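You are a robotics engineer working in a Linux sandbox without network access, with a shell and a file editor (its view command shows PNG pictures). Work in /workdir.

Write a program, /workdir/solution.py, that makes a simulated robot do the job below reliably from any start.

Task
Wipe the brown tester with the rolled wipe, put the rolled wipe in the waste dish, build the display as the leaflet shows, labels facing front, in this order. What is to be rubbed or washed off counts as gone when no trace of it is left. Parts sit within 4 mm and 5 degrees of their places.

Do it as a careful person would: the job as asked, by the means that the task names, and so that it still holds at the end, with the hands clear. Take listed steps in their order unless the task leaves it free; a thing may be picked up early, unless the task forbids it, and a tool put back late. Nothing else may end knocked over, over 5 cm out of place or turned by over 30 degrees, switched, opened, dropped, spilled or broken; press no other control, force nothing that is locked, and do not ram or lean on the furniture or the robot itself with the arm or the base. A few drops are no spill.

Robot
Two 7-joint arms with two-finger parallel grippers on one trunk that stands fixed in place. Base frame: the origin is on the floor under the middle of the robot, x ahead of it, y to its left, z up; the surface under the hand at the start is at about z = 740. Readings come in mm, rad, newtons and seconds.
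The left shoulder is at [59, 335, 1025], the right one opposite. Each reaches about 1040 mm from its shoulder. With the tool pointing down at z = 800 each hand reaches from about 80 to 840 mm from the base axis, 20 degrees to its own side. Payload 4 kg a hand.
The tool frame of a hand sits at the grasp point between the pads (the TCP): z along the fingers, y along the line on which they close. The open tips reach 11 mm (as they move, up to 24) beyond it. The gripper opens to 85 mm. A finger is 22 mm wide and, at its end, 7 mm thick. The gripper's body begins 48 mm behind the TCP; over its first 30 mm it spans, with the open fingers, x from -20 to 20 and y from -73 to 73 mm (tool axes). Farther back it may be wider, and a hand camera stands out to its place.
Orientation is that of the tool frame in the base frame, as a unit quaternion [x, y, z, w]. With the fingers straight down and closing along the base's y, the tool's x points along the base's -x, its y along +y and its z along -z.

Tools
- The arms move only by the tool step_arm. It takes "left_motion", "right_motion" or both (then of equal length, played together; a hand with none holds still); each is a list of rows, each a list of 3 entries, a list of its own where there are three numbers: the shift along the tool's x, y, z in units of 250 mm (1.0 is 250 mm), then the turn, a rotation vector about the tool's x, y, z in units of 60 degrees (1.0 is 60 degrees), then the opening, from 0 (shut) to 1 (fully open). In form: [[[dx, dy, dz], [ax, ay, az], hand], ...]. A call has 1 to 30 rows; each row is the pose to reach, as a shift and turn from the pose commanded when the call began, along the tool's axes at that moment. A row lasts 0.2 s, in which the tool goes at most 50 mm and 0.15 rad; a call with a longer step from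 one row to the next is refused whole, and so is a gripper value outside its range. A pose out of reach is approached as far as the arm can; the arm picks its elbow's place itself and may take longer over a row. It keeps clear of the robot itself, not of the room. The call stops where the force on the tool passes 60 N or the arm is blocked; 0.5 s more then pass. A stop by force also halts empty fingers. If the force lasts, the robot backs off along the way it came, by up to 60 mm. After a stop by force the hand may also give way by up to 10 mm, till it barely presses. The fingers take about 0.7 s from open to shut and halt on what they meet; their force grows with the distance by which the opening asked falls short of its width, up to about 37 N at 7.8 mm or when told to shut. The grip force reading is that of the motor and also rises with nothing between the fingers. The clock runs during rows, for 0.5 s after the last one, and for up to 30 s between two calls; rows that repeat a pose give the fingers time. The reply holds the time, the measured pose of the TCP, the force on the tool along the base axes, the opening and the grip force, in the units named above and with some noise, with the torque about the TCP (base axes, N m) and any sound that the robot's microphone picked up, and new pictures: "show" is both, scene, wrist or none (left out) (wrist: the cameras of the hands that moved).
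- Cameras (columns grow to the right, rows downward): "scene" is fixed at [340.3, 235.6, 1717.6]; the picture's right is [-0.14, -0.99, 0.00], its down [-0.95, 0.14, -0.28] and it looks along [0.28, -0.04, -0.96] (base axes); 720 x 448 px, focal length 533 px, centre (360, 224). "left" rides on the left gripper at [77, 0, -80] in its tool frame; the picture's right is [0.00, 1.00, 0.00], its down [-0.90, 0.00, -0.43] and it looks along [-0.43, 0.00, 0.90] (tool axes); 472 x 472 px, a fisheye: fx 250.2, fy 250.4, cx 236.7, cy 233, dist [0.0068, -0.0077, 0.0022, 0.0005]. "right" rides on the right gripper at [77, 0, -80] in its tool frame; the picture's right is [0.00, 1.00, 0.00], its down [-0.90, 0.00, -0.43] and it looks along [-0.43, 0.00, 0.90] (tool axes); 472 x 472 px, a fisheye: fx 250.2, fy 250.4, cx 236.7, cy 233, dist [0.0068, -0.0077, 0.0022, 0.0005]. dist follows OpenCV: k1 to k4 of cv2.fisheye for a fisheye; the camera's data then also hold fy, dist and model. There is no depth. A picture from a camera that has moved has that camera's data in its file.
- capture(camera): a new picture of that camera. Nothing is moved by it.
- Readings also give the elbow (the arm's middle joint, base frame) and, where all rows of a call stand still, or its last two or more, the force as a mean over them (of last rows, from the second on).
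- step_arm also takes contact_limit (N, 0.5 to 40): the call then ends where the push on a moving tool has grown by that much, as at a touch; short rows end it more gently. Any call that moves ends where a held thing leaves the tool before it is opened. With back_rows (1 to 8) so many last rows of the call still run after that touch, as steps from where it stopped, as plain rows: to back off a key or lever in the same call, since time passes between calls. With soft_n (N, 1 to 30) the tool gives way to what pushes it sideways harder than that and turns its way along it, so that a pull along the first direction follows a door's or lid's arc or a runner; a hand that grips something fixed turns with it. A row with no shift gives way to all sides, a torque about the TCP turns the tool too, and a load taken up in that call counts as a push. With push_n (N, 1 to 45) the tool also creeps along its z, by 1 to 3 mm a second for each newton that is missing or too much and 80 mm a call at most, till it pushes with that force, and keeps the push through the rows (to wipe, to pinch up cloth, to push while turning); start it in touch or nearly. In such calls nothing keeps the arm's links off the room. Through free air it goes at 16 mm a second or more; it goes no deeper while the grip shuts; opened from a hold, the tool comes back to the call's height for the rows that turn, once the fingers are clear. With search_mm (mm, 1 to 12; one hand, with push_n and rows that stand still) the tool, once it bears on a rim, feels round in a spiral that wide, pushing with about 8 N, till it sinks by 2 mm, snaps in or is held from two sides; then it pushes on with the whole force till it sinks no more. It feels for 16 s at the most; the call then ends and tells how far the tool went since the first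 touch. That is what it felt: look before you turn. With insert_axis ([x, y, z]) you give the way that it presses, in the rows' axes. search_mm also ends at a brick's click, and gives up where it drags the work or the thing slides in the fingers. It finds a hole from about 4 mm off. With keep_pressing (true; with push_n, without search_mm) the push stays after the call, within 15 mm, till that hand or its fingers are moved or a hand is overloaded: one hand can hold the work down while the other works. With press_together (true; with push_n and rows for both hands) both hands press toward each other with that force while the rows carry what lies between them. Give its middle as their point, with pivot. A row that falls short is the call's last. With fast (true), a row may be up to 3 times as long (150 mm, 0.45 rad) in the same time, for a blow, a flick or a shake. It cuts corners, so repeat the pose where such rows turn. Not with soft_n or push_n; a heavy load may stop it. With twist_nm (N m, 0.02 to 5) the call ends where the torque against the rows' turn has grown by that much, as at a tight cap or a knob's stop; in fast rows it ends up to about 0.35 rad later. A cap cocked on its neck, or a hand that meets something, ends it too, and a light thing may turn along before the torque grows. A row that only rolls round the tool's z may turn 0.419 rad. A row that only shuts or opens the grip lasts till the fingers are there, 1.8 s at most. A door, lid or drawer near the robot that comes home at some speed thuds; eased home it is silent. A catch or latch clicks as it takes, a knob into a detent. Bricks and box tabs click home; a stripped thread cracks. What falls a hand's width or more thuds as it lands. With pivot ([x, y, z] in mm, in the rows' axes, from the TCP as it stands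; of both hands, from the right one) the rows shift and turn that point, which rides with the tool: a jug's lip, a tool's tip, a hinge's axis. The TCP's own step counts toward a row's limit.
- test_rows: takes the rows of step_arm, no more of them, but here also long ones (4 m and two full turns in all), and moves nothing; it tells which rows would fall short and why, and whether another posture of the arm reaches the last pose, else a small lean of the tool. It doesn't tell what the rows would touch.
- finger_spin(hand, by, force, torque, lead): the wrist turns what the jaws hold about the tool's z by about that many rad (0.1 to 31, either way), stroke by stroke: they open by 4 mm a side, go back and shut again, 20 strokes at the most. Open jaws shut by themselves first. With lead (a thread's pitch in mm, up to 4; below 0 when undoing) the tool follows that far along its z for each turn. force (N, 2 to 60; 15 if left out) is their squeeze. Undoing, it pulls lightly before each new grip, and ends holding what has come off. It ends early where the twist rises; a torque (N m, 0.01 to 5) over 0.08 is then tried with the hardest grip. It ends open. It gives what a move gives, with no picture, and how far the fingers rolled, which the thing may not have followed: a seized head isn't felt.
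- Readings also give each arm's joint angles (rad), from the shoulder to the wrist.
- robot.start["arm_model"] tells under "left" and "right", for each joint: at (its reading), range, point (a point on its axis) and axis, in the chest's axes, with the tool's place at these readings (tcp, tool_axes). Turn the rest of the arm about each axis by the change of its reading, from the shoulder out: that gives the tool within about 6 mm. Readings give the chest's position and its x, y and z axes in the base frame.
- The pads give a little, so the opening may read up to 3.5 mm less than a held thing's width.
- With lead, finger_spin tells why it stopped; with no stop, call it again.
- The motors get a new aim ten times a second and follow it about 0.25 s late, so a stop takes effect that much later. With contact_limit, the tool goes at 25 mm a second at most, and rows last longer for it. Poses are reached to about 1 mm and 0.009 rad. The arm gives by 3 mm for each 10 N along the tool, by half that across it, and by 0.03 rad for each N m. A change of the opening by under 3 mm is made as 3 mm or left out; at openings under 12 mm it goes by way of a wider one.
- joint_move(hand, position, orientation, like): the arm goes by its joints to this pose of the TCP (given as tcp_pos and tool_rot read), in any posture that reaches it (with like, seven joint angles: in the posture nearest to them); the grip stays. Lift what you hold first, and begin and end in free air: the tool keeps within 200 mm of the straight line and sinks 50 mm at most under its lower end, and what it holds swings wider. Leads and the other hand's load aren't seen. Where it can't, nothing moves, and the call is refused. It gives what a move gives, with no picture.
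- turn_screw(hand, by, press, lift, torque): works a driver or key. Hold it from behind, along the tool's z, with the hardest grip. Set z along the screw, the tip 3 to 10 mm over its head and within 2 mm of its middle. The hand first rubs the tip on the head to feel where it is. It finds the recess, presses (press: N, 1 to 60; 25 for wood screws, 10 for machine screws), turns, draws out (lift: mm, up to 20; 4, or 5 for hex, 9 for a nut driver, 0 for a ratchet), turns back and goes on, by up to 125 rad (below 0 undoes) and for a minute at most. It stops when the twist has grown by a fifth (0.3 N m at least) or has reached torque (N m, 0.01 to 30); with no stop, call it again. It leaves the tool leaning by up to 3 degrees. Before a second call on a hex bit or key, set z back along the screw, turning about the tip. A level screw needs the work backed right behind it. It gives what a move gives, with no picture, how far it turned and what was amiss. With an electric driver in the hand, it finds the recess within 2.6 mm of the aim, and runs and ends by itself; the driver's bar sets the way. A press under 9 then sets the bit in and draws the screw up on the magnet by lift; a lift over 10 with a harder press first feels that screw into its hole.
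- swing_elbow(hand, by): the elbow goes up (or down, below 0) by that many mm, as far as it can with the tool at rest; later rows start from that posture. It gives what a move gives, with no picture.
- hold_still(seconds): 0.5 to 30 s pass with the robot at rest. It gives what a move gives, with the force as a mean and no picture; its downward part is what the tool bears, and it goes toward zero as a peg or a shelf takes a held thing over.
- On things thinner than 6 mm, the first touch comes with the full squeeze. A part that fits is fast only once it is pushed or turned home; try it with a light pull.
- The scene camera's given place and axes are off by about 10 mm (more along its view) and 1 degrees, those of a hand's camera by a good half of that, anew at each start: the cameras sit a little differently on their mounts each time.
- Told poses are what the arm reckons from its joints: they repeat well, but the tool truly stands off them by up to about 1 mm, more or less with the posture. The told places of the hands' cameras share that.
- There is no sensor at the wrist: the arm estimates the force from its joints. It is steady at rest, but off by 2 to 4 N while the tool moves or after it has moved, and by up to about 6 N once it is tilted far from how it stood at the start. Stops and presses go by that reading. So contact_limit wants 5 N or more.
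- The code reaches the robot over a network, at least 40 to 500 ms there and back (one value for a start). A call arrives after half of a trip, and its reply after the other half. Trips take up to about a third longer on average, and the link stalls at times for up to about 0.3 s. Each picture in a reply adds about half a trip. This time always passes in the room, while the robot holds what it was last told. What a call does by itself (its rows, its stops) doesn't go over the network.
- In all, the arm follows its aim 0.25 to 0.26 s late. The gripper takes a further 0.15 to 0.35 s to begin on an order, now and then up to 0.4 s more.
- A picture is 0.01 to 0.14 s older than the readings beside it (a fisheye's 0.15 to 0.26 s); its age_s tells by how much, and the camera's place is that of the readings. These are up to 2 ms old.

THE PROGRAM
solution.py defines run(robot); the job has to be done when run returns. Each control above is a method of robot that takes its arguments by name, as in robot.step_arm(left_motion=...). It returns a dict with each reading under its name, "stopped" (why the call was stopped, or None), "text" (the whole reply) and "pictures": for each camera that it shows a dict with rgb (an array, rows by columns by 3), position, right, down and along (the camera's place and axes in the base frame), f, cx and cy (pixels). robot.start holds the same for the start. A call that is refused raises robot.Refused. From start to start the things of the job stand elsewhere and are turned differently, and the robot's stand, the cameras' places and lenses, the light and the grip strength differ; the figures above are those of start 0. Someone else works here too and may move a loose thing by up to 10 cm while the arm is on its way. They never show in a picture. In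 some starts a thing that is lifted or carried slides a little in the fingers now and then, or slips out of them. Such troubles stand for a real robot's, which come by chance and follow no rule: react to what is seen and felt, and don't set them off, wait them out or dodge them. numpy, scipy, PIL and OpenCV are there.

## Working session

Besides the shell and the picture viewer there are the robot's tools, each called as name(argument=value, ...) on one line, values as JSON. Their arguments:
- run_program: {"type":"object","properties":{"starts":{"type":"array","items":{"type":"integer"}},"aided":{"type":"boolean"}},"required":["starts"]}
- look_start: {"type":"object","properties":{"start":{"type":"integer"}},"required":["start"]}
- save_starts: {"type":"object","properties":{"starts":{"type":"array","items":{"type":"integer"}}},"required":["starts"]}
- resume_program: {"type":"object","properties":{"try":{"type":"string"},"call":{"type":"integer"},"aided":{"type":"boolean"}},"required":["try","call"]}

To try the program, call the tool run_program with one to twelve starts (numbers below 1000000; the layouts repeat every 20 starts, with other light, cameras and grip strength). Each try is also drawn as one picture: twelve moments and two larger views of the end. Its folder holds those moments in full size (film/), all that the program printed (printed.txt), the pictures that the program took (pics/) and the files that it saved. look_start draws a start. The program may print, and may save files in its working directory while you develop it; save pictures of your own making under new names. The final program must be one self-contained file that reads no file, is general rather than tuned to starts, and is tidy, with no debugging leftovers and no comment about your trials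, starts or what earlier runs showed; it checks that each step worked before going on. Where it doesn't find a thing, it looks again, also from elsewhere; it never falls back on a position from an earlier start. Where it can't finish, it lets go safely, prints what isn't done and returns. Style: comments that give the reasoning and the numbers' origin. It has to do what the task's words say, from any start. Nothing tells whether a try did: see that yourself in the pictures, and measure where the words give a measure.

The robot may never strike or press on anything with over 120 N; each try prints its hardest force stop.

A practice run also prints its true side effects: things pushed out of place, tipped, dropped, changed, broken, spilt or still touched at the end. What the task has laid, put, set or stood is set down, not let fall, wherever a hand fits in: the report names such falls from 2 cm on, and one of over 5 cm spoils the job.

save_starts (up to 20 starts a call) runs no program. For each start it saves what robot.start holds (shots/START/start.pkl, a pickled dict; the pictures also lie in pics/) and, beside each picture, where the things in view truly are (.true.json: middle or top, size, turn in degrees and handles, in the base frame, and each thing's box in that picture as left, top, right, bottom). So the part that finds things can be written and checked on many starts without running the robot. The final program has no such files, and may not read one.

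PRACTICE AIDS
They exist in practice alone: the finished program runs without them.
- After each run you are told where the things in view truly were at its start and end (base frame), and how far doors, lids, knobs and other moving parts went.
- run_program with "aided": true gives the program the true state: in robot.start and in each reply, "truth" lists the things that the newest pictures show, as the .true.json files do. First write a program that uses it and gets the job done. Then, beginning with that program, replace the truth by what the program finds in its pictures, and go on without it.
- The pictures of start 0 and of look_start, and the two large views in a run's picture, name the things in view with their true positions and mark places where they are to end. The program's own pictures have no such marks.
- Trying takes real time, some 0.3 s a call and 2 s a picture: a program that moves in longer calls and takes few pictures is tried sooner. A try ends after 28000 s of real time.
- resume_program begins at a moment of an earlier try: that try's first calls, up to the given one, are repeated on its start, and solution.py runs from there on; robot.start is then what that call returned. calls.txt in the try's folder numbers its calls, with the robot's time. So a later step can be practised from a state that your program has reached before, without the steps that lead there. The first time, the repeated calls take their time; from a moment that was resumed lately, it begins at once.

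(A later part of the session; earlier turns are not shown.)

```bash
cd /workdir; for r in 108 109 110 111 112 113; do echo == $r; grep -E "EXC|DROPPED|REFUSED|RECOVER|INSPECT \w+( cheek)? False|CHECK False" runs/037_start$r/log.txt | cut -c1-200 | head -30; done
```

```text
== 108
 463.1 #182 DROPPED brown carry/place/travel/play [array([ 452. ,  519.4, 1012.3]), array([ 558.8, -195.6,  896.4])]
 463.1 #182 EXC in put_aside Dropped the brown is not where it was
 484.2 #189 RECOVER done
 975.8 #384 DROPPED brown carry/place/travel/play [array([ 450.7,  520.1, 1010.5]), array([ 577.6, -121.8,  976.4])]
 975.8 #384 EXC in install Dropped the brown is not where it was
1123.5 #431 EXC in find_again Trouble the brown can't be found
1123.5 #431 EXC in recover Trouble the brown can't be found
1123.5 #431 RECOVER done
1138.6 #436 EXC in install Moved the brown is not where it was
1292.4 #483 EXC in find_again Trouble the brown can't be found
1292.4 #483 EXC in recover Trouble the brown can't be found
1292.4 #483 RECOVER done
1301.3 #486 EXC in install Moved the brown is not where it was
1457.8 #532 EXC in find_again Trouble the brown can't be found
1457.8 #532 EXC in recover Trouble the brown can't be found
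1457.8 #532 RECOVER done
1466.7 #535 EXC in install Moved the brown is not where it was
1626.2 #583 EXC in find_again Trouble the brown can't be found
1626.2 #583 EXC in recover Trouble the brown can't be found
== 109
 375.1 #155 SIDE_IS_CLEAN CHECK False
 395.1 #163 SIDE_IS_CLEAN CHECK False
 414.9 #171 SIDE_IS_CLEAN CHECK False
 855.3 #369 DROPPED orange carry/place/travel/play [array([ 450. ,  520. , 1009.7]), array([ 628. ,  -88.4, 1038.4])]
 855.3 #369 EXC in install Dropped the orange is not where it was
 871.2 #377 RECOVER done
 871.2 #377 EXC in install NoWay the right arm has no free way to [ 659. -172.  838.]
 883.8 #379 RECOVER done
 883.8 #379 EXC in install NoWay the right arm has no free way to [ 659. -172.  838.]
 887.7 #381 RECOVER done
== 110
 535.5 #222 DROPPED second cheek carry/pick/move/play [array([664.8, 388.3, 896.9]), array([ 449.5, -520. , 1009.8])]
 535.5 #222 EXC in install Dropped the second cheek is not where it was
 539.8 #224 EXC in recover Trouble stopped in row 1 (left hand): the held thing left the tool; the commanded pose is now the measured one
 542.4 #226 RECOVER done
 551.0 #231 EXC in install Moved the second cheek is not where it was
 603.3 #250 RECOVER done
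 696.7 #278 EXC in install Moved the header is not where it was
 708.0 #284 RECOVER done
 708.0 #284 EXC in plan NoGrip the header can't be gripped
 708.0 #284 EXC in install NoGrip the header can't be gripped
 727.9 #290 RECOVER done
 727.9 #290 EXC in plan NoGrip the header can't be gripped
 727.9 #290 EXC in install NoGrip the header can't be gripped
 739.0 #296 RECOVER done
 739.0 #296 EXC in plan NoGrip the header can't be gripped
 739.0 #296 EXC in install NoGrip the header can't be gripped
 750.0 #302 RECOVER done
 750.0 #302 EXC in plan NoGrip the header can't be gripped
 750.0 #302 EXC in install NoGrip the header can't be gripped
 761.1 #308 RECOVER done
 761.1 #308 EXC in plan NoGrip the header can't be gripped
 761.1 #308 EXC in install NoGrip the header can't be gripped
 772.1 #314 RECOVER done
 772.1 #314 EXC in plan NoGrip the header can't be gripped
 772.1 #314 EXC in install NoGrip the header can't be gripped
 783.1 #320 RECOVER done
 783.1 #320 EXC in plan NoGrip the header can't be gripped
 783.1 #320 EXC in install NoGrip the header can't be gripped
== 111
== 112
== 113
 983.2 #417 IS_SEATED INSPECT brown False off [ 1.4 -0.5  0.1  0.8 -0.9 -3.7]
```

View /workdir/runs/037_start110/film.png

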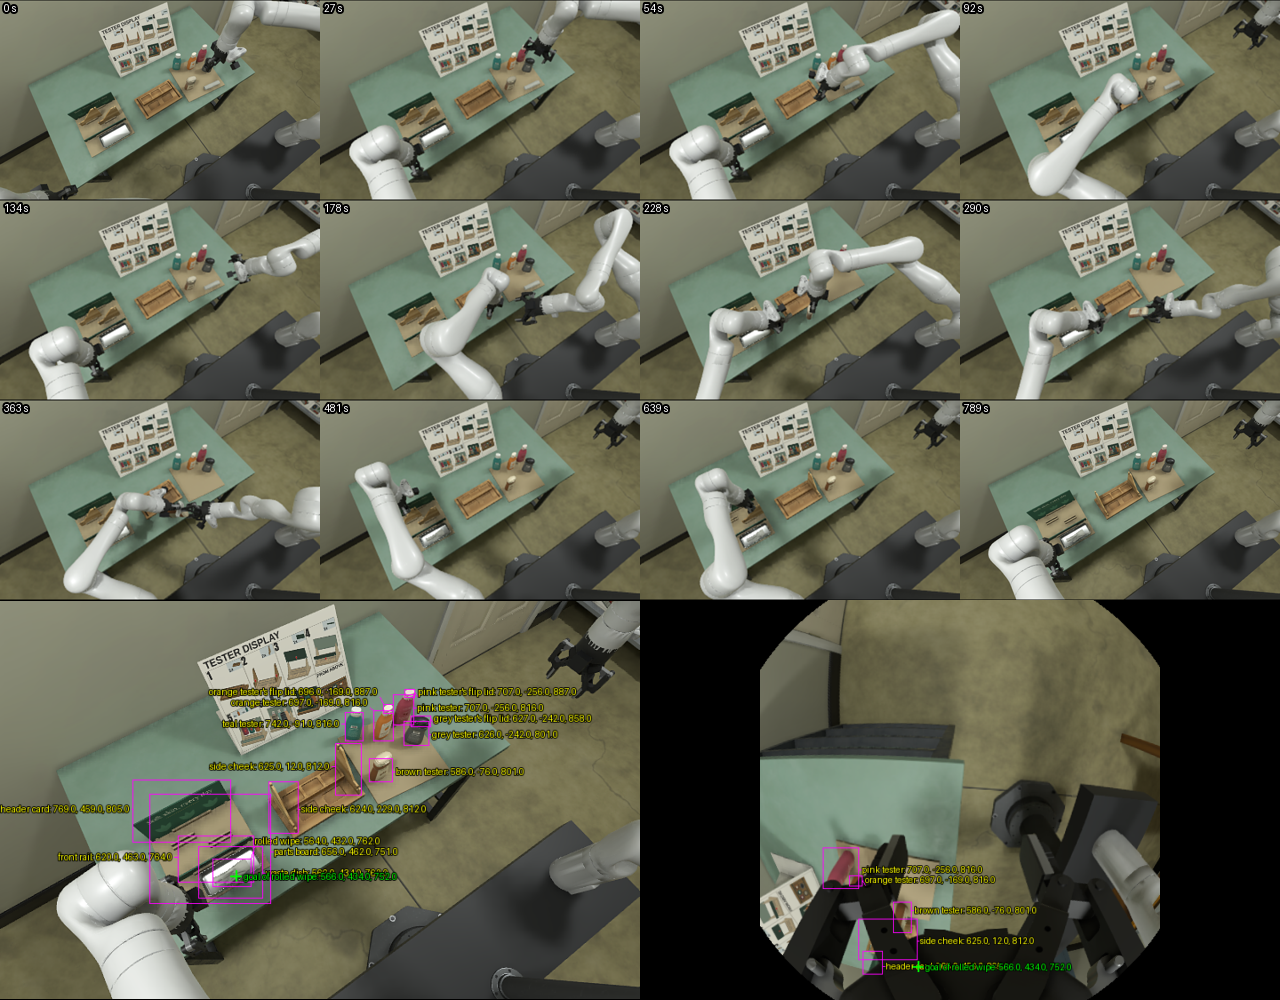

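```bash
cd /workdir; cat sh.sh lg.sh; awk '$1>=515 && $1<=730' runs/037_start110/log.txt | cut -c1-230 | grep -v " pic [0-9]* \(left\|right\)$" | head -130
```

```text
#!/bin/bash
# sh.sh run from to [width]: log lines of calls from..to
awk -v a=$2 -v b=$3 '{n=substr($2,2)+0; if(n>=a&&n<=b)print}' /workdir/runs/$1/log.txt | grep -v "pic [0-9]* [lr]" | grep -v "${5:-XXXX}" | sed -E "s/\{'contact_limit': ([0-9]+)\}/cl\1/; s/ +/ /g; s/stops so far.*stopped/STOP/; s/stopped in row ([0-9]+) .*as much as was asked.*/TOUCH\1/; s/^ ?[0-9.]+ //; s/ tester//; s/refit_from_two_sides/r2/; s/\[ /[/g" | cut -c1-${4:-150}
#!/bin/bash
# lg.sh run [width] [pattern]: the main events of a log
grep -E "${3:-PLAN|HAND_OVER|INJECT|RELOCATE|CHECK|DROPPED|joint_move|GAUGE|INSPECT|EXC|TRUTH|REFUSED|FIND_AGAIN|stopped|END|reach|click|thud|TOUCH|done}" /workdir/runs/$1/log.txt | grep -v "as was asked" | sed -E "s/\{'contact_limit': ([0-9]+)\}/cl\1/; s/REFIT_FROM_TWO_SIDES //; s/IS_SEATED //; s/ +/ /g; s/^ ?[0-9.]+ //" | cut -c1-${2:-170}
 516.7 #212   look/travel   R11 [610.9 -91.1 937. ] o73.3 F[-0.9 -0.2  2. ] q[-0.4  0.8 -0.8  1.6 -0.1  0.6 -2.2] 
 518.4 #214   FIT two_views/anchored BASE [49] sup 0.72 n 249 (623.4 119.9 739.8 y-90.1 t0.0) d [ 0.1 -0.1 -0.2  0.  -0.  -0.1]
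 518.4 #214   FIT two_views/anchored BASE [50] sup 0.80 n 409 (623.4 120.0 740.3 y-90.0 t0.2) d [ 0.1 -0.1  0.3  0.1  0.2 -0. ]
 518.4 #214   FIT carry/refit CHEEK [49, 50] sup 0.77 n 278 (622.8 11.4 749.5 y0.2 t0.1) d [-0.5 -0.5  0.1 -0.1 -0.2  0.2]
 518.4 #214 IS_SEATED INSPECT first cheek True off [-0.8 -0.7  0.2 -0.   0.1  0.1]
 518.4 #214 INSTALL first cheek done
 518.4 #214 PLAN second cheek left tilt 0 width 6 -> (623.4 228.1 749.3 y0.0 t0.0)
 523.5 #215   park/travel   R22 [ 449.4 -520.1 1009.7] o73.3 F[ 0.3 -0.1  1.2] q[-1.   0.5 -0.9  1.5  0.4  1.3 -1.4] 
 528.2 #216   grasp/travel   L20 [666.7 388.8 911.8] o16.0 F[-1.1  0.5  0.5] q[-0.5  1.1 -1.3  1.   1.1  1.6  1.2] 
 529.0 #217   FIT sighted/refit CHEEK [51] sup 0.62 n 166 (666.4 416.6 747.8 y-91.6 t0.0) d [-0.  -0.6 -0.   0.3  0.   0.5]
 532.2 #218   grasp/move  {'contact_limit': 12} L5 [665.2 388.3 851.6] o16.0 F[-1.7  2.   1.6] q[-0.5  1.2 -1.3  1.1  1.1  1.5  1.1] 
 533.0 #219   FIT sighted/refit CHEEK [52] sup 0.60 n 114 (664.5 416.6 747.8 y-89.9 t0.0) d [-0.  -1.9  0.  -0.  -0.   1.8]
 534.1 #220   settle/move   L2 [664.5 388.9 852. ] o16.0 F[-1.7  2.8  0.1] q[-0.5  1.2 -1.3  1.1  1.1  1.5  1.1] 
 535.5 #221   grasp/set_opening   L1 [665.  388.8 852. ] o6.1 F[0.4 1.  0.4] q[-0.6  1.2 -1.3  1.1  1.1  1.5  1.1] 
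 535.5 #222 DROPPED second cheek carry/pick/move/play [array([664.8, 388.3, 896.9]), array([ 449.5, -520. , 1009.8])]
 535.5 #222 EXC in install Dropped the second cheek is not where it was
 537.7 #223   recover/lift   L3 [664.7 388.6 901.2] o0.0 F[ 0.7 -1.   0. ] q[-0.5  1.2 -1.3  1.   1.1  1.6  1.1] stopped in row 1 (left hand): the held thing left the tool; the commanded pose is now the measured one
 539.8 #224   recover/lift hold_still  
 539.8 #224 EXC in recover Trouble stopped in row 1 (left hand): the held thing left the tool; the commanded pose is now the measured one
 541.0 #225   recover/lift   L3 [664.7 388.2 941.2] o0.0 F[ 0.2 -0.4 -0.9] q[-0.5  1.1 -1.3  1.   1.1  1.7  1.1] 
 542.4 #226   recover/set_opening   L1 [664.7 388.4 941. ] o30.1 F[ 0.1 -0.1 -1.1] q[-0.5  1.1 -1.3  1.   1.1  1.7  1.1] 
 542.4 #226 RECOVER done
 542.4 #226 PLAN second cheek left tilt 0 width 6 -> (623.4 228.1 749.3 y0.0 t0.0)
 544.4 #227   grasp/travel   L5 [664.7 388.  912. ] o16.0 F[-2.4  1.4  0.6] q[-0.5  1.1 -1.3  1.   1.1  1.6  1.1] 
 545.1 #228   FIT sighted/refit CHEEK [53] sup 0.41 n 166 (665.8 415.9 748.0 y-92.3 t0.6) d [-0.   0.8  0.  -0.6 -0.  -2.3]
 548.4 #229   grasp/move  {'contact_limit': 12} L4 [665.1 387.5 851.8] o16.0 F[-1.4  0.2 -1.5] q[-0.5  1.2 -1.3  1.1  1.1  1.5  1.1] 
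 549.3 #230   FIT sighted/refit CHEEK [54] sup 0.26 n 162 (663.9 416.0 748.1 y-90.8 t1.0) d [-0.  -1.9  0.  -0.4 -0.   1.5]
 551.0 #231   grasp/move   L5 [664.4 387.7 912. ] o16.0 F[-1.2  0.4 -0.8] q[-0.5  1.1 -1.3  1.   1.1  1.6  1.1] 
 551.0 #231 EXC in install Moved the second cheek is not where it was
 555.1 #232   look/travel   L12 [607.3 584.5 932.3] o85.1 F[-2.4  2.2 -0.3] q[-1.2  1.4 -1.7  1.1  0.9  1.5  1.6] 
 559.0 #234   look/travel   L12 [604.2 469.2 998.6] o85.1 F[-2.2  1.9 -0.9] q[-1.   1.  -1.6  1.5  1.2  1.4  1.6] 
 562.5 #236   look/travel   L9 [662.5 348.7 993.9] o85.1 F[ 1.2 -1.2 -1. ] q[-0.3  1.  -1.2  1.1  1.3  1.8  1.4] 
 563.3 #237   FIT recover/find_again CHEEK [55, 56, 57] sup 0.17 n 513 (663.5 412.8 748.0 y-91.7 t0.8) d [ 3.2 -2.1 -0.  -0.2  0.   0.7]
 563.3 #237   FIT relocate/confirmed CHEEK [55, 56, 57] sup 0.38 n 446 (592.6 447.6 747.9 y89.7 t0.0) d [-0.3 -0.8 -0.1  0.  -0.  -0.3]
 563.3 #237   FIT relocate/confirmed CHEEK [55, 56, 57] sup 0.40 n 567 (618.2 464.9 739.9 y-91.6 t1.1) d [ 3.   0.4 -0.1 -1.1 -0.  -3. ]
 563.3 #237   FIT relocate/confirmed CHEEK [55, 56, 57] sup 0.39 n 410 (592.5 446.7 740.0 y89.5 t0.6) d [-1.2  1.3 -0.   0.6 -0.  -0.5]
 563.3 #237   FIT relocate/confirmed CHEEK [55, 56, 57] sup 0.62 n 513 (663.9 394.7 747.8 y-91.4 t0.2) d [-3.4  0.9  0.3  3.2  0.6  2.7]
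 563.3 #237   FIT relocate/confirmed CHEEK [55, 56, 57] sup 0.62 n 513 (663.9 394.7 747.9 y-91.4 t0.2) d [-0.4  0.8 -4.3  2.  -1.   1.7]
 563.3 #237   FIT relocate/confirmed CHEEK [55, 56, 57] sup 0.62 n 513 (663.9 394.7 747.9 y-91.3 t0.2) d [ 1.1  0.7 -3.8  2.  -1.6  2. ]
 563.3 #237   FIT relocate/confirmed CHEEK [55, 56, 57] sup 0.62 n 513 (663.9 394.7 747.8 y-91.4 t0.3) d [-0.4  0.2  1.5  2.4 -0.8  2.5]
 563.3 #237   FIT relocate/confirmed CHEEK [55, 56, 57] sup 0.62 n 513 (663.9 394.7 747.8 y-91.4 t0.2) d [-1.7  1.3  0.1  2.8 -0.6  2.6]
 563.3 #237   FIT relocate/confirmed CHEEK [55, 56, 57] sup 0.62 n 513 (663.9 394.7 747.8 y-91.4 t0.2) d [-1.3  0.3  0.   2.7 -1.7  1.1]
 563.3 #237   FIT relocate/confirmed CHEEK [55, 56, 57] sup 0.62 n 513 (663.9 394.7 747.9 y-91.3 t0.2) d [-1.5  1.1 -5.8  1.8 -0.1  2.1]
 563.3 #237   FIT relocate/confirmed CHEEK [55, 56, 57] sup 0.62 n 513 (663.9 394.6 747.9 y-91.3 t0.2) d [-4.8  0.9 -2.3  2.4  2.1  2.6]
 563.3 #237   FIT relocate/confirmed CHEEK [55, 56, 57] sup 0.62 n 513 (663.9 394.7 747.8 y-91.4 t0.2) d [ 0.3 -0.8  2.1  2.  -1.1  1.9]
 563.3 #237   FIT relocate/confirmed CHEEK [55, 56, 57] sup 0.62 n 513 (663.9 394.6 747.8 y-91.4 t0.2) d [-6.4  1.4  0.6  3.7  3.   3.8]
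 563.3 #237   FIT relocate/confirmed CHEEK [55, 56, 57] sup 0.62 n 513 (663.9 394.7 747.8 y-91.4 t0.3) d [-2.8 -1.   4.6  2.9  1.   3.7]
 563.3 #237   FIT relocate/confirmed CHEEK [55, 56, 57] sup 0.61 n 513 (663.9 394.7 748.0 y-91.3 t0.2) d [-0.9  1.  -6.9  1.6 -0.4  2.8]
 563.3 #237   FIT relocate/confirmed CHEEK [55, 56, 57] sup 0.62 n 513 (663.9 394.7 747.9 y-91.3 t0.2) d [-3.9  3.2 -1.9  2.1 -0.  -1.2]
 563.3 #237   FIT relocate/confirmed CHEEK [55, 56, 57] sup 0.62 n 513 (663.9 394.7 747.7 y-91.4 t0.3) d [-1.8 -1.6  5.1  2.8  0.6  4.2]
 563.3 #237   FIT relocate/confirmed CHEEK [55, 56, 57] sup 0.62 n 513 (663.9 394.6 747.8 y-91.4 t0.2) d [-5.9 -0.6  4.8  3.4  2.8  3.7]
 563.3 #237   FIT relocate/confirmed CHEEK [55, 56, 57] sup 0.61 n 513 (663.8 394.8 748.0 y-91.3 t0.2) d [ 6.8  3.2 -7.1  2.1 -3.9  1.6]
 563.3 #237   FIT relocate/confirmed CHEEK [55, 56, 57] sup 0.62 n 513 (663.8 394.9 747.9 y-91.4 t0.3) d [ 8.3  4.9 -2.1  4.2 -5.5  3. ]
 563.3 #237   FIT relocate/confirmed CHEEK [55, 56, 57] sup 0.39 n 606 (662.6 333.3 816.1 y165.7 t89.6) d [-8.1  2.2  4.5 -1.2  4.2 -3.6]
 563.3 #237   FIT relocate/confirmed CHEEK [55, 56, 57] sup 0.38 n 606 (666.2 331.0 803.5 y164.5 t89.7) d [ 1.1 -2.   2.5 -2.2  1.9 -4.4]
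 563.3 #237   FIT relocate/confirmed CHEEK [55, 56, 57] sup 0.42 n 606 (662.6 333.2 812.0 y162.3 t89.9) d [ 5.  -2.2  5.8 -2.2  0.9 -1.7]
 563.3 #237   FIT relocate/confirmed CHEEK [55, 56, 57] sup 0.39 n 606 (663.1 333.0 813.3 y-114.0 t91.8) d [-0.4  0.2  0.2 -3.8 -2.1 -4. ]
 563.3 #237 RELOCATE second cheek 115 False (665.8 415.9 748.0 y-92.3 t0.6)
 579.1 #238   sweep/travel   L25 [567.3 529.8 998.2] o85.1 F[-1.1  0.8 -0.1] q[-0.8  0.8 -1.1  1.3  0.8  1.4 -0.9] 
 582.7 #239   sweep/travel   L14 [ 520.1  619.6 1000. ] o85.1 F[ 0.   1.9 -0.6] q[-0.9  0.7 -0.8  1.2  0.5  1.4 -1.9] 
 586.3 #241   sweep/travel   L11 [ 569.9  449.8 1000.2] o85.1 F[-2.2  1.5  1.3] q[-0.7  0.7 -0.9  1.4  0.6  1.3 -1.8] 
 590.0 #243   sweep/travel   L11 [539.6 270.1 999.6] o85.1 F[0.4 0.9 1.4] q[-0.5  0.5 -1.   1.6  0.5  1.1 -2. ] 
 594.2 #245   sweep/travel   L14 [600.2 400.3 999.9] o85.1 F[-3.1 -1.   0.6] q[-0.7  0.8 -1.2  1.3  0.8  1.5 -0.6] 
 598.9 #247   sweep/travel   L16 [559.6 329.8 999.7] o85.1 F[ 0.4  2.9 -0.8] q[-0.7  0.9 -1.6  1.5  1.   1.5  0.6] 
 602.5 #249   sweep/travel   L11 [ 449.7  469.6 1000. ] o85.1 F[-0.9 -0.8  0.2] q[-1.4  0.9 -1.9  2.   1.1  1.3  0.5] 
 603.3 #250   FIT relocate/confirmed CHEEK [55, 56, 57, 58, 59, 60, 61, 62, 63] sup 0.71 n 146 (623.2 10.9 749.2 y-0.1 t0.9) d [-0.3 -1.1 -0.1 -0.9 -0.  -0.2]
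 603.3 #250   FIT relocate/confirmed CHEEK [55, 56, 57, 58, 59, 60, 61, 62, 63] sup 0.64 n 1496 (663.7 395.2 748.0 y-91.4 t0.3) d [-0.4  0.7 -1.8  2.4 -1.1  2.1]
 603.3 #250   FIT relocate/confirmed CHEEK [55, 56, 57, 58, 59, 60, 61, 62, 63] sup 0.64 n 1496 (663.7 395.2 748.0 y-91.4 t0.3) d [ 0.   2.3 -2.7  2.7 -1.3  1.9]
 603.3 #250   FIT relocate/confirmed CHEEK [55, 56, 57, 58, 59, 60, 61, 62, 63] sup 0.64 n 1496 (663.7 395.2 748.0 y-91.4 t0.3) d [-1.6  2.3 -2.8  3.2 -0.3  2.1]
 603.3 #250   FIT relocate/confirmed CHEEK [55, 56, 57, 58, 59, 60, 61, 62, 63] sup 0.64 n 1496 (663.6 395.2 748.0 y-91.4 t0.3) d [-0.1  2.5 -0.3  3.8 -0.8  3. ]
 603.3 #250   FIT relocate/confirmed CHEEK [55, 56, 57, 58, 59, 60, 61, 62, 63] sup 0.64 n 1496 (663.7 395.2 748.0 y-91.4 t0.3) d [-0.8  2.2 -2.9  2.9 -0.7  2.1]
 603.3 #250   FIT relocate/confirmed CHEEK [55, 56, 57, 58, 59, 60, 61, 62, 63] sup 0.64 n 1496 (663.7 395.2 748.0 y-91.4 t0.3) d [ 1.1  3.2 -2.5  3.4 -1.6  2. ]
 603.3 #250   FIT relocate/confirmed CHEEK [55, 56, 57, 58, 59, 60, 61, 62, 63] sup 0.64 n 1496 (663.7 395.2 748.0 y-91.4 t0.3) d [ 2.   3.8 -2.6  3.6 -1.9  1.4]
 603.3 #250   FIT relocate/confirmed CHEEK [55, 56, 57, 58, 59, 60, 61, 62, 63] sup 0.64 n 1496 (663.6 395.2 748.0 y-91.4 t0.3) d [ 0.3  3.9  1.2  3.5 -0.8 -0.9]
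 603.3 #250   FIT relocate/confirmed CHEEK [55, 56, 57, 58, 59, 60, 61, 62, 63] sup 0.64 n 1496 (663.6 395.2 748.0 y-91.4 t0.3) d [-0.2  3.4  0.2  2.8 -0.2 -0.7]
 603.3 #250   FIT relocate/confirmed CHEEK [55, 56, 57, 58, 59, 60, 61, 62, 63] sup 0.64 n 1496 (663.7 395.2 748.0 y-91.4 t0.3) d [-4.5  0.   1.3  2.9  1.9  3.7]
 603.3 #250   FIT relocate/confirmed CHEEK [55, 56, 57, 58, 59, 60, 61, 62, 63] sup 0.64 n 1496 (663.7 395.2 748.0 y-91.4 t0.3) d [-0.6 -0.   1.6  2.  -0.9  2.9]
 603.3 #250   FIT relocate/confirmed CHEEK [55, 56, 57, 58, 59, 60, 61, 62, 63] sup 0.64 n 1496 (663.7 395.2 748.0 y-91.4 t0.3) d [-2.1 -2.   5.7  2.5  0.3  2.9]
 603.3 #250   FIT relocate/confirmed CHEEK [55, 56, 57, 58, 59, 60, 61, 62, 63] sup 0.64 n 1496 (663.6 395.2 748.0 y-91.4 t0.3) d [ 3.7  5.2 -3.6  4.2 -3.4  0.7]
 603.3 #250   FIT relocate/confirmed CHEEK [55, 56, 57, 58, 59, 60, 61, 62, 63] sup 0.64 n 1496 (663.6 395.2 748.0 y-91.4 t0.3) d [ 3.1  3.4 -0.1  4.3 -2.4  2.6]
 603.3 #250   FIT relocate/confirmed CHEEK [55, 56, 57, 58, 59, 60, 61, 62, 63] sup 0.64 n 1496 (663.7 395.2 748.0 y-91.4 t0.3) d [-0.2  4.8 -7.1  2.8 -0.3  2.6]
 603.3 #250   FIT relocate/confirmed CHEEK [55, 56, 57, 58, 59, 60, 61, 62, 63] sup 0.64 n 1496 (663.7 395.2 748.0 y-91.3 t0.3) d [-0.4  4.6 -6.5  2.8 -0.6  1.2]
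 603.3 #250   FIT relocate/confirmed CHEEK [55, 56, 57, 58, 59, 60, 61, 62, 63] sup 0.64 n 1496 (663.7 395.2 748.0 y-91.4 t0.3) d [-2.9  3.7 -1.6  2.3  0.6 -2.1]
 603.3 #250   FIT relocate/confirmed CHEEK [55, 56, 57, 58, 59, 60, 61, 62, 63] sup 0.64 n 1496 (663.7 395.2 748.0 y-91.4 t0.3) d [ 2.1  1.1  1.8 -0.5 -2.1  0.8]
 603.3 #250   FIT relocate/confirmed CHEEK [55, 56, 57, 58, 59, 60, 61, 62, 63] sup 0.64 n 1496 (663.7 395.2 748.0 y-91.4 t0.3) d [ 2.1 -1.  -0.7  0.4 -3.3  0.4]
 603.3 #250   FIT relocate/confirmed CHEEK [55, 56, 57, 58, 59, 60, 61, 62, 63] sup 0.64 n 1496 (663.6 395.3 748.0 y-91.4 t0.3) d [ 5.7  5.9  1.2  6.3 -5.4  3.1]
 603.3 #250   FIT relocate/confirmed CHEEK [55, 56, 57, 58, 59, 60, 61, 62, 63] sup 0.64 n 1496 (663.7 395.2 748.0 y-91.4 t0.3) d [ 3.6  0.4  5.5  3.5 -3.   3.2]
 603.3 #250 RELOCATE second cheek 200 True (663.6 395.2 748.0 y-91.4 t0.3)
 603.3 #250 FIND_AGAIN second cheek(663.6 395.2 748.0 y-91.4 t0.3)
 603.3 #250 RECOVER done
 603.3 #250 PLAN second cheek left tilt 12 width 6 -> (623.4 228.1 749.3 y0.0 t0.0)
 639.1 #251   grasp/travel   L28 [663.5 369.3 911.5] o15.4 F[-1.7  2.6 -1.4] q[-0.5  1.  -1.   1.   0.6  1.4 -1.8] 
 639.9 #252   FIT sighted/refit CHEEK [64] sup 0.69 n 126 (664.0 392.8 748.5 y-91.4 t0.9) d [ 2.4  0.5  0.5  0.   0.8 -0. ]
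 639.9 #252   FIT sighted/refit CHEEK [55, 56, 57, 58, 59, 60, 61, 62, 63, 64] sup 0.63 n 1623 (663.6 395.2 747.6 y-91.5 t0.4) d [ 0.  -0.  -0.4 -0.2 -0.  -0.1]
 643.3 #253   grasp/move  {'contact_limit': 12} L5 [663.4 369.7 851. ] o15.4 F[-0.8  1.7  0.6] q[-0.5  1.1 -0.9  1.1  0.6  1.3 -1.8] 
 644.1 #254   FIT sighted/refit CHEEK [65] sup 0.71 n 126 (663.9 393.8 748.0 y-91.8 t1.2) d [ 1.4  0.3  0.4 -0.2  1.  -0.3]
 644.1 #254   FIT sighted/refit CHEEK [56, 57, 58, 59, 60, 61, 62, 63, 64, 65] sup 0.62 n 1581 (663.6 395.3 747.2 y-91.7 t0.7) d [-0.1  0.  -0.4 -0.2  0.  -0.2]
 645.2 #255   settle/move   L2 [664.1 369.1 850.9] o15.4 F[ 1.3 -1.1 -0.7] q[-0.5  1.1 -0.9  1.1  0.6  1.3 -1.8] 
 646.2 #256   settle/move   L2 [664.1 369.1 851. ] o15.4 F[ 1.7 -0.6 -0.3] q[-0.5  1.1 -0.9  1.1  0.6  1.3 -1.8] 
 647.2 #257   settle/move   L2 [664.1 370.4 851.1] o15.4 F[-0.6 -1.5 -0.7] q[-0.5  1.1 -0.9  1.1  0.6  1.3 -1.8] 
 648.6 #258   grasp/set_opening   L1 [664.3 370.4 851.1] o6.1 F[-0.2 -1.3 -0.9] q[-0.5  1.1 -0.9  1.1  0.6  1.3 -1.8] 
 650.2 #259   pick/move   L5 [664.7 370.3 896.2] o6.1 F[-2.3  0.9 -2.1] q[-0.5  1.  -0.9  1.   0.6  1.4 -1.7] 
 656.0 #260   place/travel   L25 [600.6 298.2 903.2] o6.1 F[-1.7  3.3 -1.2] q[-0.6  1.1 -1.5  1.5  1.1  1.4  0.5] 
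 660.0 #261   place/travel   L17 [649.1 228.  892.3] o6.1 F[-0.5  1.   2.3] q[-0.4  1.2 -1.6  1.4  1.4  1.5  2.1] 
 666.7 #262   look/travel   R30 [ 634.   124.4 1008.4] o73.3 F[-1.5  0.1 -0.5] q[-0.   1.1 -1.   1.1 -0.1  0.8 -1.9] 
 668.4 #264   FIT two_views/anchored BASE [66] sup 0.69 n 246 (623.0 119.7 739.6 y-90.0 t0.0) d [ 0.4 -0.5 -0.4  0.  -0.  -0.1]
 668.4 #264   FIT two_views/anchored BASE [67] sup 0.69 n 377 (624.3 119.8 740.6 y-89.9 t0.1) d [ 0.3  0.9  0.6 -0.1  0.   0.1]
 668.4 #264 GAUGE second cheek pic 66 sup 0.73 slide [-0.  -0.3  0.4 -0.2  0.2  0.1]
 670.8 #265   settle/move   L4 [648.9 227.5 868. ] o6.1 F[-2.8  1.   0.1] q[-0.4  1.2 -1.5  1.4  1.4  1.5  2.1] 
 671.8 #266   settle/move   L2 [649.2 227.6 868.3] o6.1 F[-2.3  1.5  0.1] q[-0.4  1.2 -1.5  1.4  1.4  1.5  2.1] 
 673.6 #267   place/move  {'contact_limit': 8} L5 [648.3 228.2 852.5] o6.1 F[ 0.5  0.2 -1.3] q[-0.4  1.3 -1.5  1.4  1.4  1.5  2.1] stopped in row 5 (left hand): the force on the tool changed by as much as was asked; the commanded 
 674.6 #268   release/set_opening   L1 [648.3 228.2 852.5] o16.0 F[ 0.7  0.2 -1.8] q[-0.4  1.3 -1.5  1.4  1.4  1.5  2.1] 
 676.2 #269   release/lift   L5 [648.  227.7 912.4] o16.0 F[-2.5  0.1 -1.2] q[-0.4  1.2 -1.6  1.4  1.4  1.5  2.2] 
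 678.6 #270   look/travel   R8 [631.9 125.4 937.1] o73.3 F[-1.5  1.2  0.4] q[ 0.2  1.  -0.7  1.   0.   0.9 -2.1] 
 680.2 #272   FIT two_views/anchored BASE [68] sup 0.71 n 324 (623.1 119.7 739.5 y-90.0 t0.1) d [ 0.4 -0.4 -0.5 -0.  -0.1 -0.1]
 680.2 #272   FIT two_views/anchored BASE [69] sup 0.64 n 411 (624.1 119.5 740.0 y-89.9 t0.1) d [ 0.5  0.6  0.  -0.  -0.1  0. ]
 680.2 #272   FIT carry/refit CHEEK [68, 69] sup 0.75 n 271 (622.5 228.6 749.1 y-0.2 t0.2) d [ 0.1 -0.4 -0.1 -0.4 -0.3 -0.1]
 680.2 #272 IS_SEATED INSPECT second cheek True off [-0.9  0.5 -0.2 -0.2 -0.1 -0.3]
 680.2 #272 INSTALL second cheek done
 680.2 #272 PLAN header left tilt 0 width 4 -> (675.5 120.1 838.5 y-90.0 t0.0)
 687.0 #273   park/travel   R30 [ 449.5 -519.4 1010.5] o73.3 F[0.2 0.6 1. ] q[-0.9  0.4 -0.7  1.6  0.3  1.3 -1.3] 
 688.5 #274   pick/park joint_move  R0 [ 450.  -520.5 1009.8] o73.3 F[-1.8  1.1  2.1] q[-1.1  0.5 -1.   1.5  0.5  1.3 -1.5] 
 692.6 #275   grasp/travel   L17 [758.3 458.4 904.7] o12.8 F[ 0.2 -0.3 -0.8] q[-0.3  1.3 -1.3  0.4  1.3  1.7  1.6] 
 693.4 #276   FIT sighted/refit HEADER [70] sup 0.38 n 122 (765.7 458.3 747.7 y-89.2 t3.6) d [-0.  -0.3 -0.   0.7  0.   3. ]
 695.6 #277   grasp/move  {'contact_limit': 12} L5 [759.9 457.6 885.1] o12.8 F[-1.9 -0.5 -0.6] q[-0.4  1.3 -1.4  0.5  1.3  1.7  1.5] stopped in row 3 (left hand): the force on the tool changed by as much as was asked; the commande
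 696.7 #278   grasp/move   L3 [757.1 459.1 906.2] o12.8 F[-0.6  0.9  2.7] q[-0.3  1.3 -1.4  0.4  1.3  1.7  1.6] 
 696.7 #278 EXC in install Moved the header is not where it was
 700.6 #279   look/travel   L12 [665.1 613.9 926.2] o85.1 F[-1.2  0.7 -0.2] q[-1.   1.4 -1.7  0.8  1.   1.5  1.2] 
 703.8 #281   look/travel   L8 [641.1 511.5 978.4] o85.1 F[-0.3  2.7  0.5] q[-1.   1.  -1.5  1.5  1.3  1.2  0.5] 
 707.2 #283   look/travel   L9 [690.5 392.8 986.1] o85.1 F[-0.7  0.   0.3] q[-0.3  1.  -1.2  1.   1.3  1.7  0.5] 
```

```bash
cd /workdir; cat src/e_finder.py
```

```text
# ---------------------------------------------------------------------------
# Finding the things and keeping track of them.
# ---------------------------------------------------------------------------

FOUND = 0.42  # over several pictures a shape has a support of 0.5 and more on its thing, 0.2 to 0.4 elsewhere
STANDING, SLOTTED, LYING = (3, 3, 0.3, 0.1, 0.1, 6), (3, 3, 0.3, 3, 0.1, 3), (4, 5, 4, 4, 5, 6)  # spreads, see Fit
# A tester's colour as the log ratio of body to cap, which no light, camera or dust changes by more than 0.3.
TINTS = {TALL: {"pink": (-0.28, -0.95, -0.76), "teal": (-1.21, -0.53, -0.54), "orange": (-0.07, -0.5, -1.07)},
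         SHORT: {"brown": (-0.72, -1, -1.32), "grey": (0.27, 0.22, 0.11)}}
PAPER_LABELS = {"orange": 89, "brown": 78}  # the heights of their upper edges; the other labels are printed on
# Where the holders and the dish are on the parts' board, as seen from the header.
BOARD = {"first cheek": (CHEEK, -45, -49.5), "second cheek": (CHEEK, 45, -97), "rail": (RAIL, 0, -144.5),
         "dish": (DISH, 30, -198.5)}
# Each label has a patch that differs between front and back (a barcode, a fruit, beans): colour
# channel, heights, angles, heights of a plain band, and the log ratio above which it is the back.
MARKS = {"pink": (1, (74, 78, 82), (-21, -17, 17, 21), (91, 94), 0.45),
         "teal": (0, (79, 81, 83), (-21, -17, 17, 21), (91, 94), 0.45),
         "orange": (2, (55, 58, 61), (-6, 0, 6), (44, 46), -0.35),
         "grey": (1, (66, 68, 70), (-19, -15, 15, 19), (78, 82), 0.33),
         "brown": (2, (38, 40, 42), (-18, 0, 18), (52, 55), -0.16)}


class Finder(Mover):
    """Looks with the hand cameras: the right one serves the tray, the left one the parts' board."""

    def __init__(self, robot):
        super().__init__(robot)
        self.mounts = {arm.name: Pose() for arm in self.arms}
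        self.homes = []  # where the testers stood at first

    def snap(self, arm):
        """A picture is up to 0.26 s old, so it is taken after a row at rest."""
        picture = self.call("step_arm", show="wrist", **arm.motion([np.zeros(6)]))["pictures"][arm.name]
        view = View(arm.name, picture, [(arm.pose, hand_boxes(arm.gap)), *self.other(arm).solids()], self.mounts)
        view.told += arm.bias
        return view

    def look(self, arm, thing, points, bearing, elevation, distance):
        """A picture of some points of a thing, from as near to the given side as the arm gets."""
        middle, solids = points.mean(0), self.solids(arm, [thing, arm.load])
        # The picture is free from 30 degrees before the tool's z (10 with a load) to 25 behind it.
        centre, width = ((8, 0), (8, 25)) if arm.load else ((-8, 0), (18, 25))
        poses, costs = [], []
        for swing, rise in itertools.product((0, 20, -20, 45, -45), (0, 12, 25)):
            back = turn(Z, bearing + swing) @ turn(Y, -elevation - rise) @ X
            eye = middle + distance * back
            loss = (swing / 40) ** 2 + (rise / 20) ** 2 + 4 * (1 - in_sight(eye, points, solids).mean())
            for share, yaw in itertools.product((0, 0.4, 0.7, 1), range(0, 360, 30)):
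                R = turn(unit(np.cross(Z, back)), (90 - elevation - rise) * share) @ turn(Z, yaw) @ DOWN
                pose = arm.within_reach(Pose(eye - R @ CAMERA_AT, R))
                ray = pose.local(middle) - CAMERA_AT
                off = (np.degrees(np.arctan2(ray[:2], ray[2])) - centre) / width
                poses.append(pose)
                costs.append(loss + off @ off + np.linalg.norm(arm.aim.offset(pose)[3:]) / 4)
        costs = np.array(costs) + 5 * arm.strain(poses)
        free = (k for k in np.argsort(costs) if costs[k] < 9 and self.gaps(arm, [poses[k]])[0] > 25)
        for k in itertools.islice(free, 8):
            with contextlib.suppress(NoWay):
                self.travel(arm, poses[k])
                return self.snap(arm)
        raise NoWay(arm, middle)

    def look_around(self, arm, thing, point):
        """Up to three pictures of the surroundings of a point."""
        views = []
        for swing, elevation in ((-65, 55), (0, 65), (65, 55)):
            with contextlib.suppress(NoWay):
                views.append(self.look(arm, thing, point[None], azimuth(-arm.outward(point)) + swing, elevation, 290))
        return views or self.sweep(arm)

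    def sweep(self, arm):
        """Six pictures of the arm's own half of the table, from over 100 mm above everything."""
        views, middle = [], 135 + 295 * arm.side
        self.park(self.other(arm))
        for x, y, camera_turn, lean in ((520, 190, 90, 0), (570, 20, 80, 5), (540, -160, 90, 10),
                                        (600, -30, 0, 5), (560, -100, -80, 10), (450, 40, -90, 20)):
            point = np.array([x, middle + y * arm.side, 1000.0])
            self.travel(arm, arm.within_reach(Pose(point, arm.leaning(point, camera_turn * arm.side, lean))))
            views.append(self.snap(arm))
        return views

    def calibrated_sweep(self, arm, base=None):
        """A sweep, and pictures of the base with the hand turned three ways to calibrate the camera."""
        for _ in range(3):
            views = self.sweep(arm)
            if base is None:
                base = search(BASE, views, (640, 100, TABLE), (150, 300), np.arange(-178, 0, 4), 1, cell=3)[0][0]
            for camera_turn in (-100, 0, 100):
                R = arm.leaning(base.p, camera_turn * arm.side, 20)
                self.travel(arm, arm.within_reach(Pose(base.p - R @ (CAMERA_AT + (-55, 0, 295)), R)))
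                views.append(self.snap(arm))
            mount, base, sightings = calibrate(views, base)
            if sightings >= 3:
                self.mounts[arm.name] = mount
                return views, base
            base = None
        raise Trouble("the display's base was not found")

    def confirmed(self, shape, views, guesses, skip=(), least=FOUND):
        """Those guesses that fit the pictures and are not inside a known thing, best first."""
        solids, (low, high) = [(Pose(), ROOM[1:]), *self.solids(skip=skip)], shape.boxes[0]
        core = [(Pose((low + high) / 2 * FLAT + (high[2] - 10) * Z), [box(1, 1, 1)])]
        fits = []
        for guess in guesses:
            spread = LYING if guess.tilt > 1 else SLOTTED if isinstance(shape, Plate) else STANDING
            fits.append((Fit(shape, guess, views, spread, solids), spread))
        chosen = []
        for fit, spread in sorted(fits, key=lambda entry: -entry[0].support):
            if fit.support > least and fit.count > 40 and clearance([fit.pose], core, solids)[0] > 4:
                chosen.append(Thing(None, shape, fit.pose, spread, views))
                solids.append((fit.pose, shape.boxes))
        return chosen

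    def guesses(self, shape, views, centre, reach, keep, skip=()):
        radius = np.linalg.norm(shape.level_edges()[0][:, :2], axis=1).max()
        yaws = np.arange(-180, 180 if shape is CHEEK else 0, np.clip(250 / radius, 2, 15))
        return [pose for pose, _ in search(shape, views, centre, reach, yaws, keep, self.solids(skip=skip))]

    def seek(self, shape, views, centre, reach, keep):
        return self.confirmed(shape, views, self.guesses(shape, views, centre, reach, keep))

    def ring_colour(self, tester, depths, skip=()):
        """A tester's mean colour at some depths under its top."""
        heights, solids = tester.shape.height - np.array(depths), self.solids(skip=skip)
        colours, weights = zip(*(skin_colour(tester.shape, tester.pose, view, heights, range(0, 360, 20), solids)
                                 for view in tester.views))
        return np.average(colours, 0, np.add(weights, 1e-9)) + 1

    def is_called(self, candidate, name, skip=()):
        """Upright testers of one shape are told apart by their colour."""
        if candidate.shape not in TINTS:
            return True
        seen = np.log(self.ring_colour(candidate, (40, 34), skip) / self.ring_colour(candidate, (4, 2), skip))
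        misses = {key: np.linalg.norm(seen - tint) for key, tint in TINTS[candidate.shape].items()}
        return misses[name] == min(misses.values()) < 0.9

    def enter(self, name, candidates):
        thing = next((each for each in candidates if not each.name and self.is_called(each, name)), None)
        if not thing:
            raise Trouble(f"the {name} was not found")
        if thing.shape in TINTS:
            cap = self.ring_colour(thing, (4, 2))
            thing.colours = cap * np.exp(TINTS[thing.shape][name]), cap
        elif isinstance(thing.shape, Plate):
            points, solids = thing.pose.at(thing.shape.face), self.solids()
            seen = [view.colours(view.project(points))[view.sees(points, solids)] for view in thing.views]
            thing.colours = np.median(np.concatenate(seen), 0) + 1
        thing.name, self.things[name] = name, thing

    def find_tray_things(self, views):
        centre, reach = (650, self.things["base"].pose.p[1] - 290, TRAY), (190, 260)
        for shape, names in TINTS.items():
            candidates = self.seek(shape, views, centre, reach, 8)
            for name in names:
                self.enter(name, candidates)
        self.enter("wipe", self.seek(WIPE, views, centre, reach, 6))

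    def find_board_things(self, views):
        """The parts are packed with their print toward the robot."""
        self.enter("header", self.seek(HEADER, views, (650, self.things["base"].pose.p[1] + 310, TRAY), (190, 260), 3))
        header = self.things["header"].pose
        for name, (shape, x, y) in BOARD.items():
            place = standing(*header.p, header.yaw) * standing(x, y, 0, 0)
            guesses = [place * standing(0, dy, 0, yaw) for dy in (0, 3, -3) for yaw in (0, 180)[:1 + (shape is CHEEK)]]
            self.enter(name, self.confirmed(shape, views, guesses) or self.seek(shape, views, place.p, (110, 110), 25))

    def survey(self):
        """Calibrates both cameras and finds everything."""
        self.things = {}
        self.room = [*ROOM, box((460, 900), 1000, (0, 900))]  # nothing on the table is taller than 160 mm
        for arm in self.arms:
            with contextlib.suppress(NoWay):
                self.park(arm)
        right_views, right_base = self.calibrated_sweep(self.right)
        left_views, base = self.calibrated_sweep(self.left, right_base)
        # The arms reckon up to 3 mm apart; the left one's frame is made the common one.
        shift = base.p - right_base.p
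        self.right.bias += shift
        self.right.aim += shift
        self.right.pose += shift
        for view in right_views:
            view.told += shift
        self.things["base"] = Thing("base", BASE, base, STANDING)
        for arm, views, find in ((self.left, left_views, self.find_board_things),
                                 (self.right, right_views, self.find_tray_things)):
            known = dict(self.things)
            try:
                find(views)
            except Trouble:
                self.things = known
                find(self.sweep(arm) + self.look_around(arm, None, np.array([650, base.p[1] + 300 * arm.side, 800])))
        self.room = ROOM
        self.homes = [self.things[name].pose.p for name in POCKETS]

    def refit(self, thing, views, spread=None):
        """Whether new pictures show the thing about where it is thought to be; its pose is refined."""
        spread, solids = spread or thing.spread, self.solids(skip=[thing])
        fit = Fit(thing.shape, thing.pose, views, spread, solids)
        if fit.support < thing.least_support or fit.count < 20:
            return False
        if thing.views and np.linalg.norm(fit.pose.p - thing.pose.p) < 4:
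            views = thing.views[-9:] + views
            fit = Fit(thing.shape, thing.pose, views, spread, solids, (2, 1.5, 1, 1))
        thing.pose, thing.views = fit.pose, views
        return True

    def nearest_arm(self, thing):
        """The arm to look with: an empty one, if there is one."""
        return min(self.arms, key=lambda arm: (bool(arm.load), -arm.side * (thing.pose.p[1] - 60)))

    def relocate(self, thing, views, reach, skip):
        """Searches the pictures for a thing near its last place: upright, in a seat of the display, or fallen over."""
        (x, y, _), shape, least = thing.pose.p, thing.shape, FOUND
        base = self.things["base"].pose
        guesses = [base * seat.pose for name, seat in SEATS.items() if self.things[name].shape is shape]
        for level in (TRAY, TABLE):
            guesses += self.guesses(shape, views, (x, y, level), (reach, reach), 8, skip)
        if isinstance(shape, Oval):
            guesses += fallen_bottle(shape, thing.colours, PAPER_LABELS.get(thing.name, 0), views, (x, y), reach)
        elif isinstance(shape, Plate):
            known = [(each.pose, each.shape) for each in self.things.values() if each not in skip]
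            guesses += fallen_plate(shape, thing.colours, known, views, (x, y), reach + 20)
            # Turned freely, a plate gets up to 0.57 on the base's edges; so much counts only once all was searched.
            least = 0.68 - reach / 2000
        for found in self.confirmed(shape, views, guesses, skip, least):
            if found.has_fallen or self.is_called(found, thing.name, skip):
                if shape in (HEADER, RAIL):
                    found.pose = self.face_forward(thing, found, skip)
                thing.pose, thing.spread, thing.views, thing.facing = found.pose, found.spread, views, 0
                return True
        return False

    def face_forward(self, sign, found, skip):
        """A sign's outline fits four ways. Its long axis keeps its way in a fall, and its print tells the rest."""
        pose, middle = found.pose, found.pose.at(sign.shape.boxes[0].mean(0))
        if pose.R[:, 0] @ sign.pose.R[:, 0] < 0:
            pose = pose.turned(turn(pose.R[:, 2], 180))
        lying = 40 < pose.tilt < 140
        if print_evidence(sign.shape, pose, found.views, self.solids(skip=skip)) < 0 if lying else pose.tilt > 90:
            pose = pose.turned(turn(pose.R[:, 0], 180), middle)
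        return pose

    def find_again(self, thing):
        """Looks for a thing that is not where it was, first nearby, then farther out.

        In falling it may have upset testers near it, so those are looked at too.
        """
        arm = self.nearest_arm(thing)
        self.park(self.other(arm))
        arm.opening = arm.opening if arm.load else 85
        views = self.look_around(arm, thing, thing.pose.p * FLAT + (TRAY + 50) * Z)
        near = [each for each in map(self.things.get, POCKETS) if each not in (thing, self.left.load, self.right.load)
                and np.linalg.norm(each.pose.p - thing.pose.p) < 200]
        missing = []
        for each in [thing, *near]:
            fit = Fit(each.shape, each.pose, views, each.spread, self.solids(skip=[thing, each]))
            if fit.support < FOUND and (each is thing or fit.count > 60) or each is thing and thing.has_fallen:
                missing.append(each)
            elif each is thing:
                thing.pose, thing.views = fit.pose, views
                thing.least_support *= 0.8  # a false alarm: in this light its edges are faint
        for reach in (115, 200, 330):
            for each in list(missing):
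                if self.relocate(each, views, reach, missing):
                    missing.remove(each)
            if thing not in missing:
                return
            views = views + self.sweep(arm if reach < 200 else self.other(arm))
        raise Trouble(f"the {thing.name} can't be found")

    def read_label(self, thing, views):
        """Adds the pictures' evidence on which side is the front, and turns the pose to match."""
        channel, heights, angles, plain, limit = MARKS[thing.name]
        for view, side in itertools.product(views, (1, -1)):
            (mark, a), (band, b) = (skin_colour(thing.shape, thing.pose, view, rows, np.add(angles, -90 * side),
                                                self.solids(skip=[thing])) for rows in (heights, plain))
            if min(a, b) > 0.2:
                thing.facing += side * min(a, b) * np.clip((limit - np.log(mark[channel] / band[channel])) / 0.2, -1, 1)
        if thing.facing < 0:
            thing.pose, thing.facing = thing.pose.turned(turn(Z, 180)), -thing.facing

    def settle_label(self, thing):
        """Looks at the tester's wide sides until it is clear which one bears the label."""
        arm = self.nearest_arm(thing)
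        for elevation in (35, 50, 25):
            for side in sorted((1, -1), key=lambda side: -side * thing.pose.R[0, 1]):
                if thing.facing > 0.6:
                    return
                _, heights, angles, plain, _ = MARKS[thing.name]
                patch = thing.shape.surface(np.array([*heights, *plain])[:, None], np.add(angles, -90 * side))
                with contextlib.suppress(NoWay):
                    self.park(self.other(arm))
                    view = self.look(arm, thing, thing.pose.at(patch.reshape(-1, 3)),
                                     azimuth(-side * thing.pose.R[:, 1]), elevation, 200)
                    if not self.refit(thing, [view]):
                        raise Moved(thing)
                    self.read_label(thing, [view])
```

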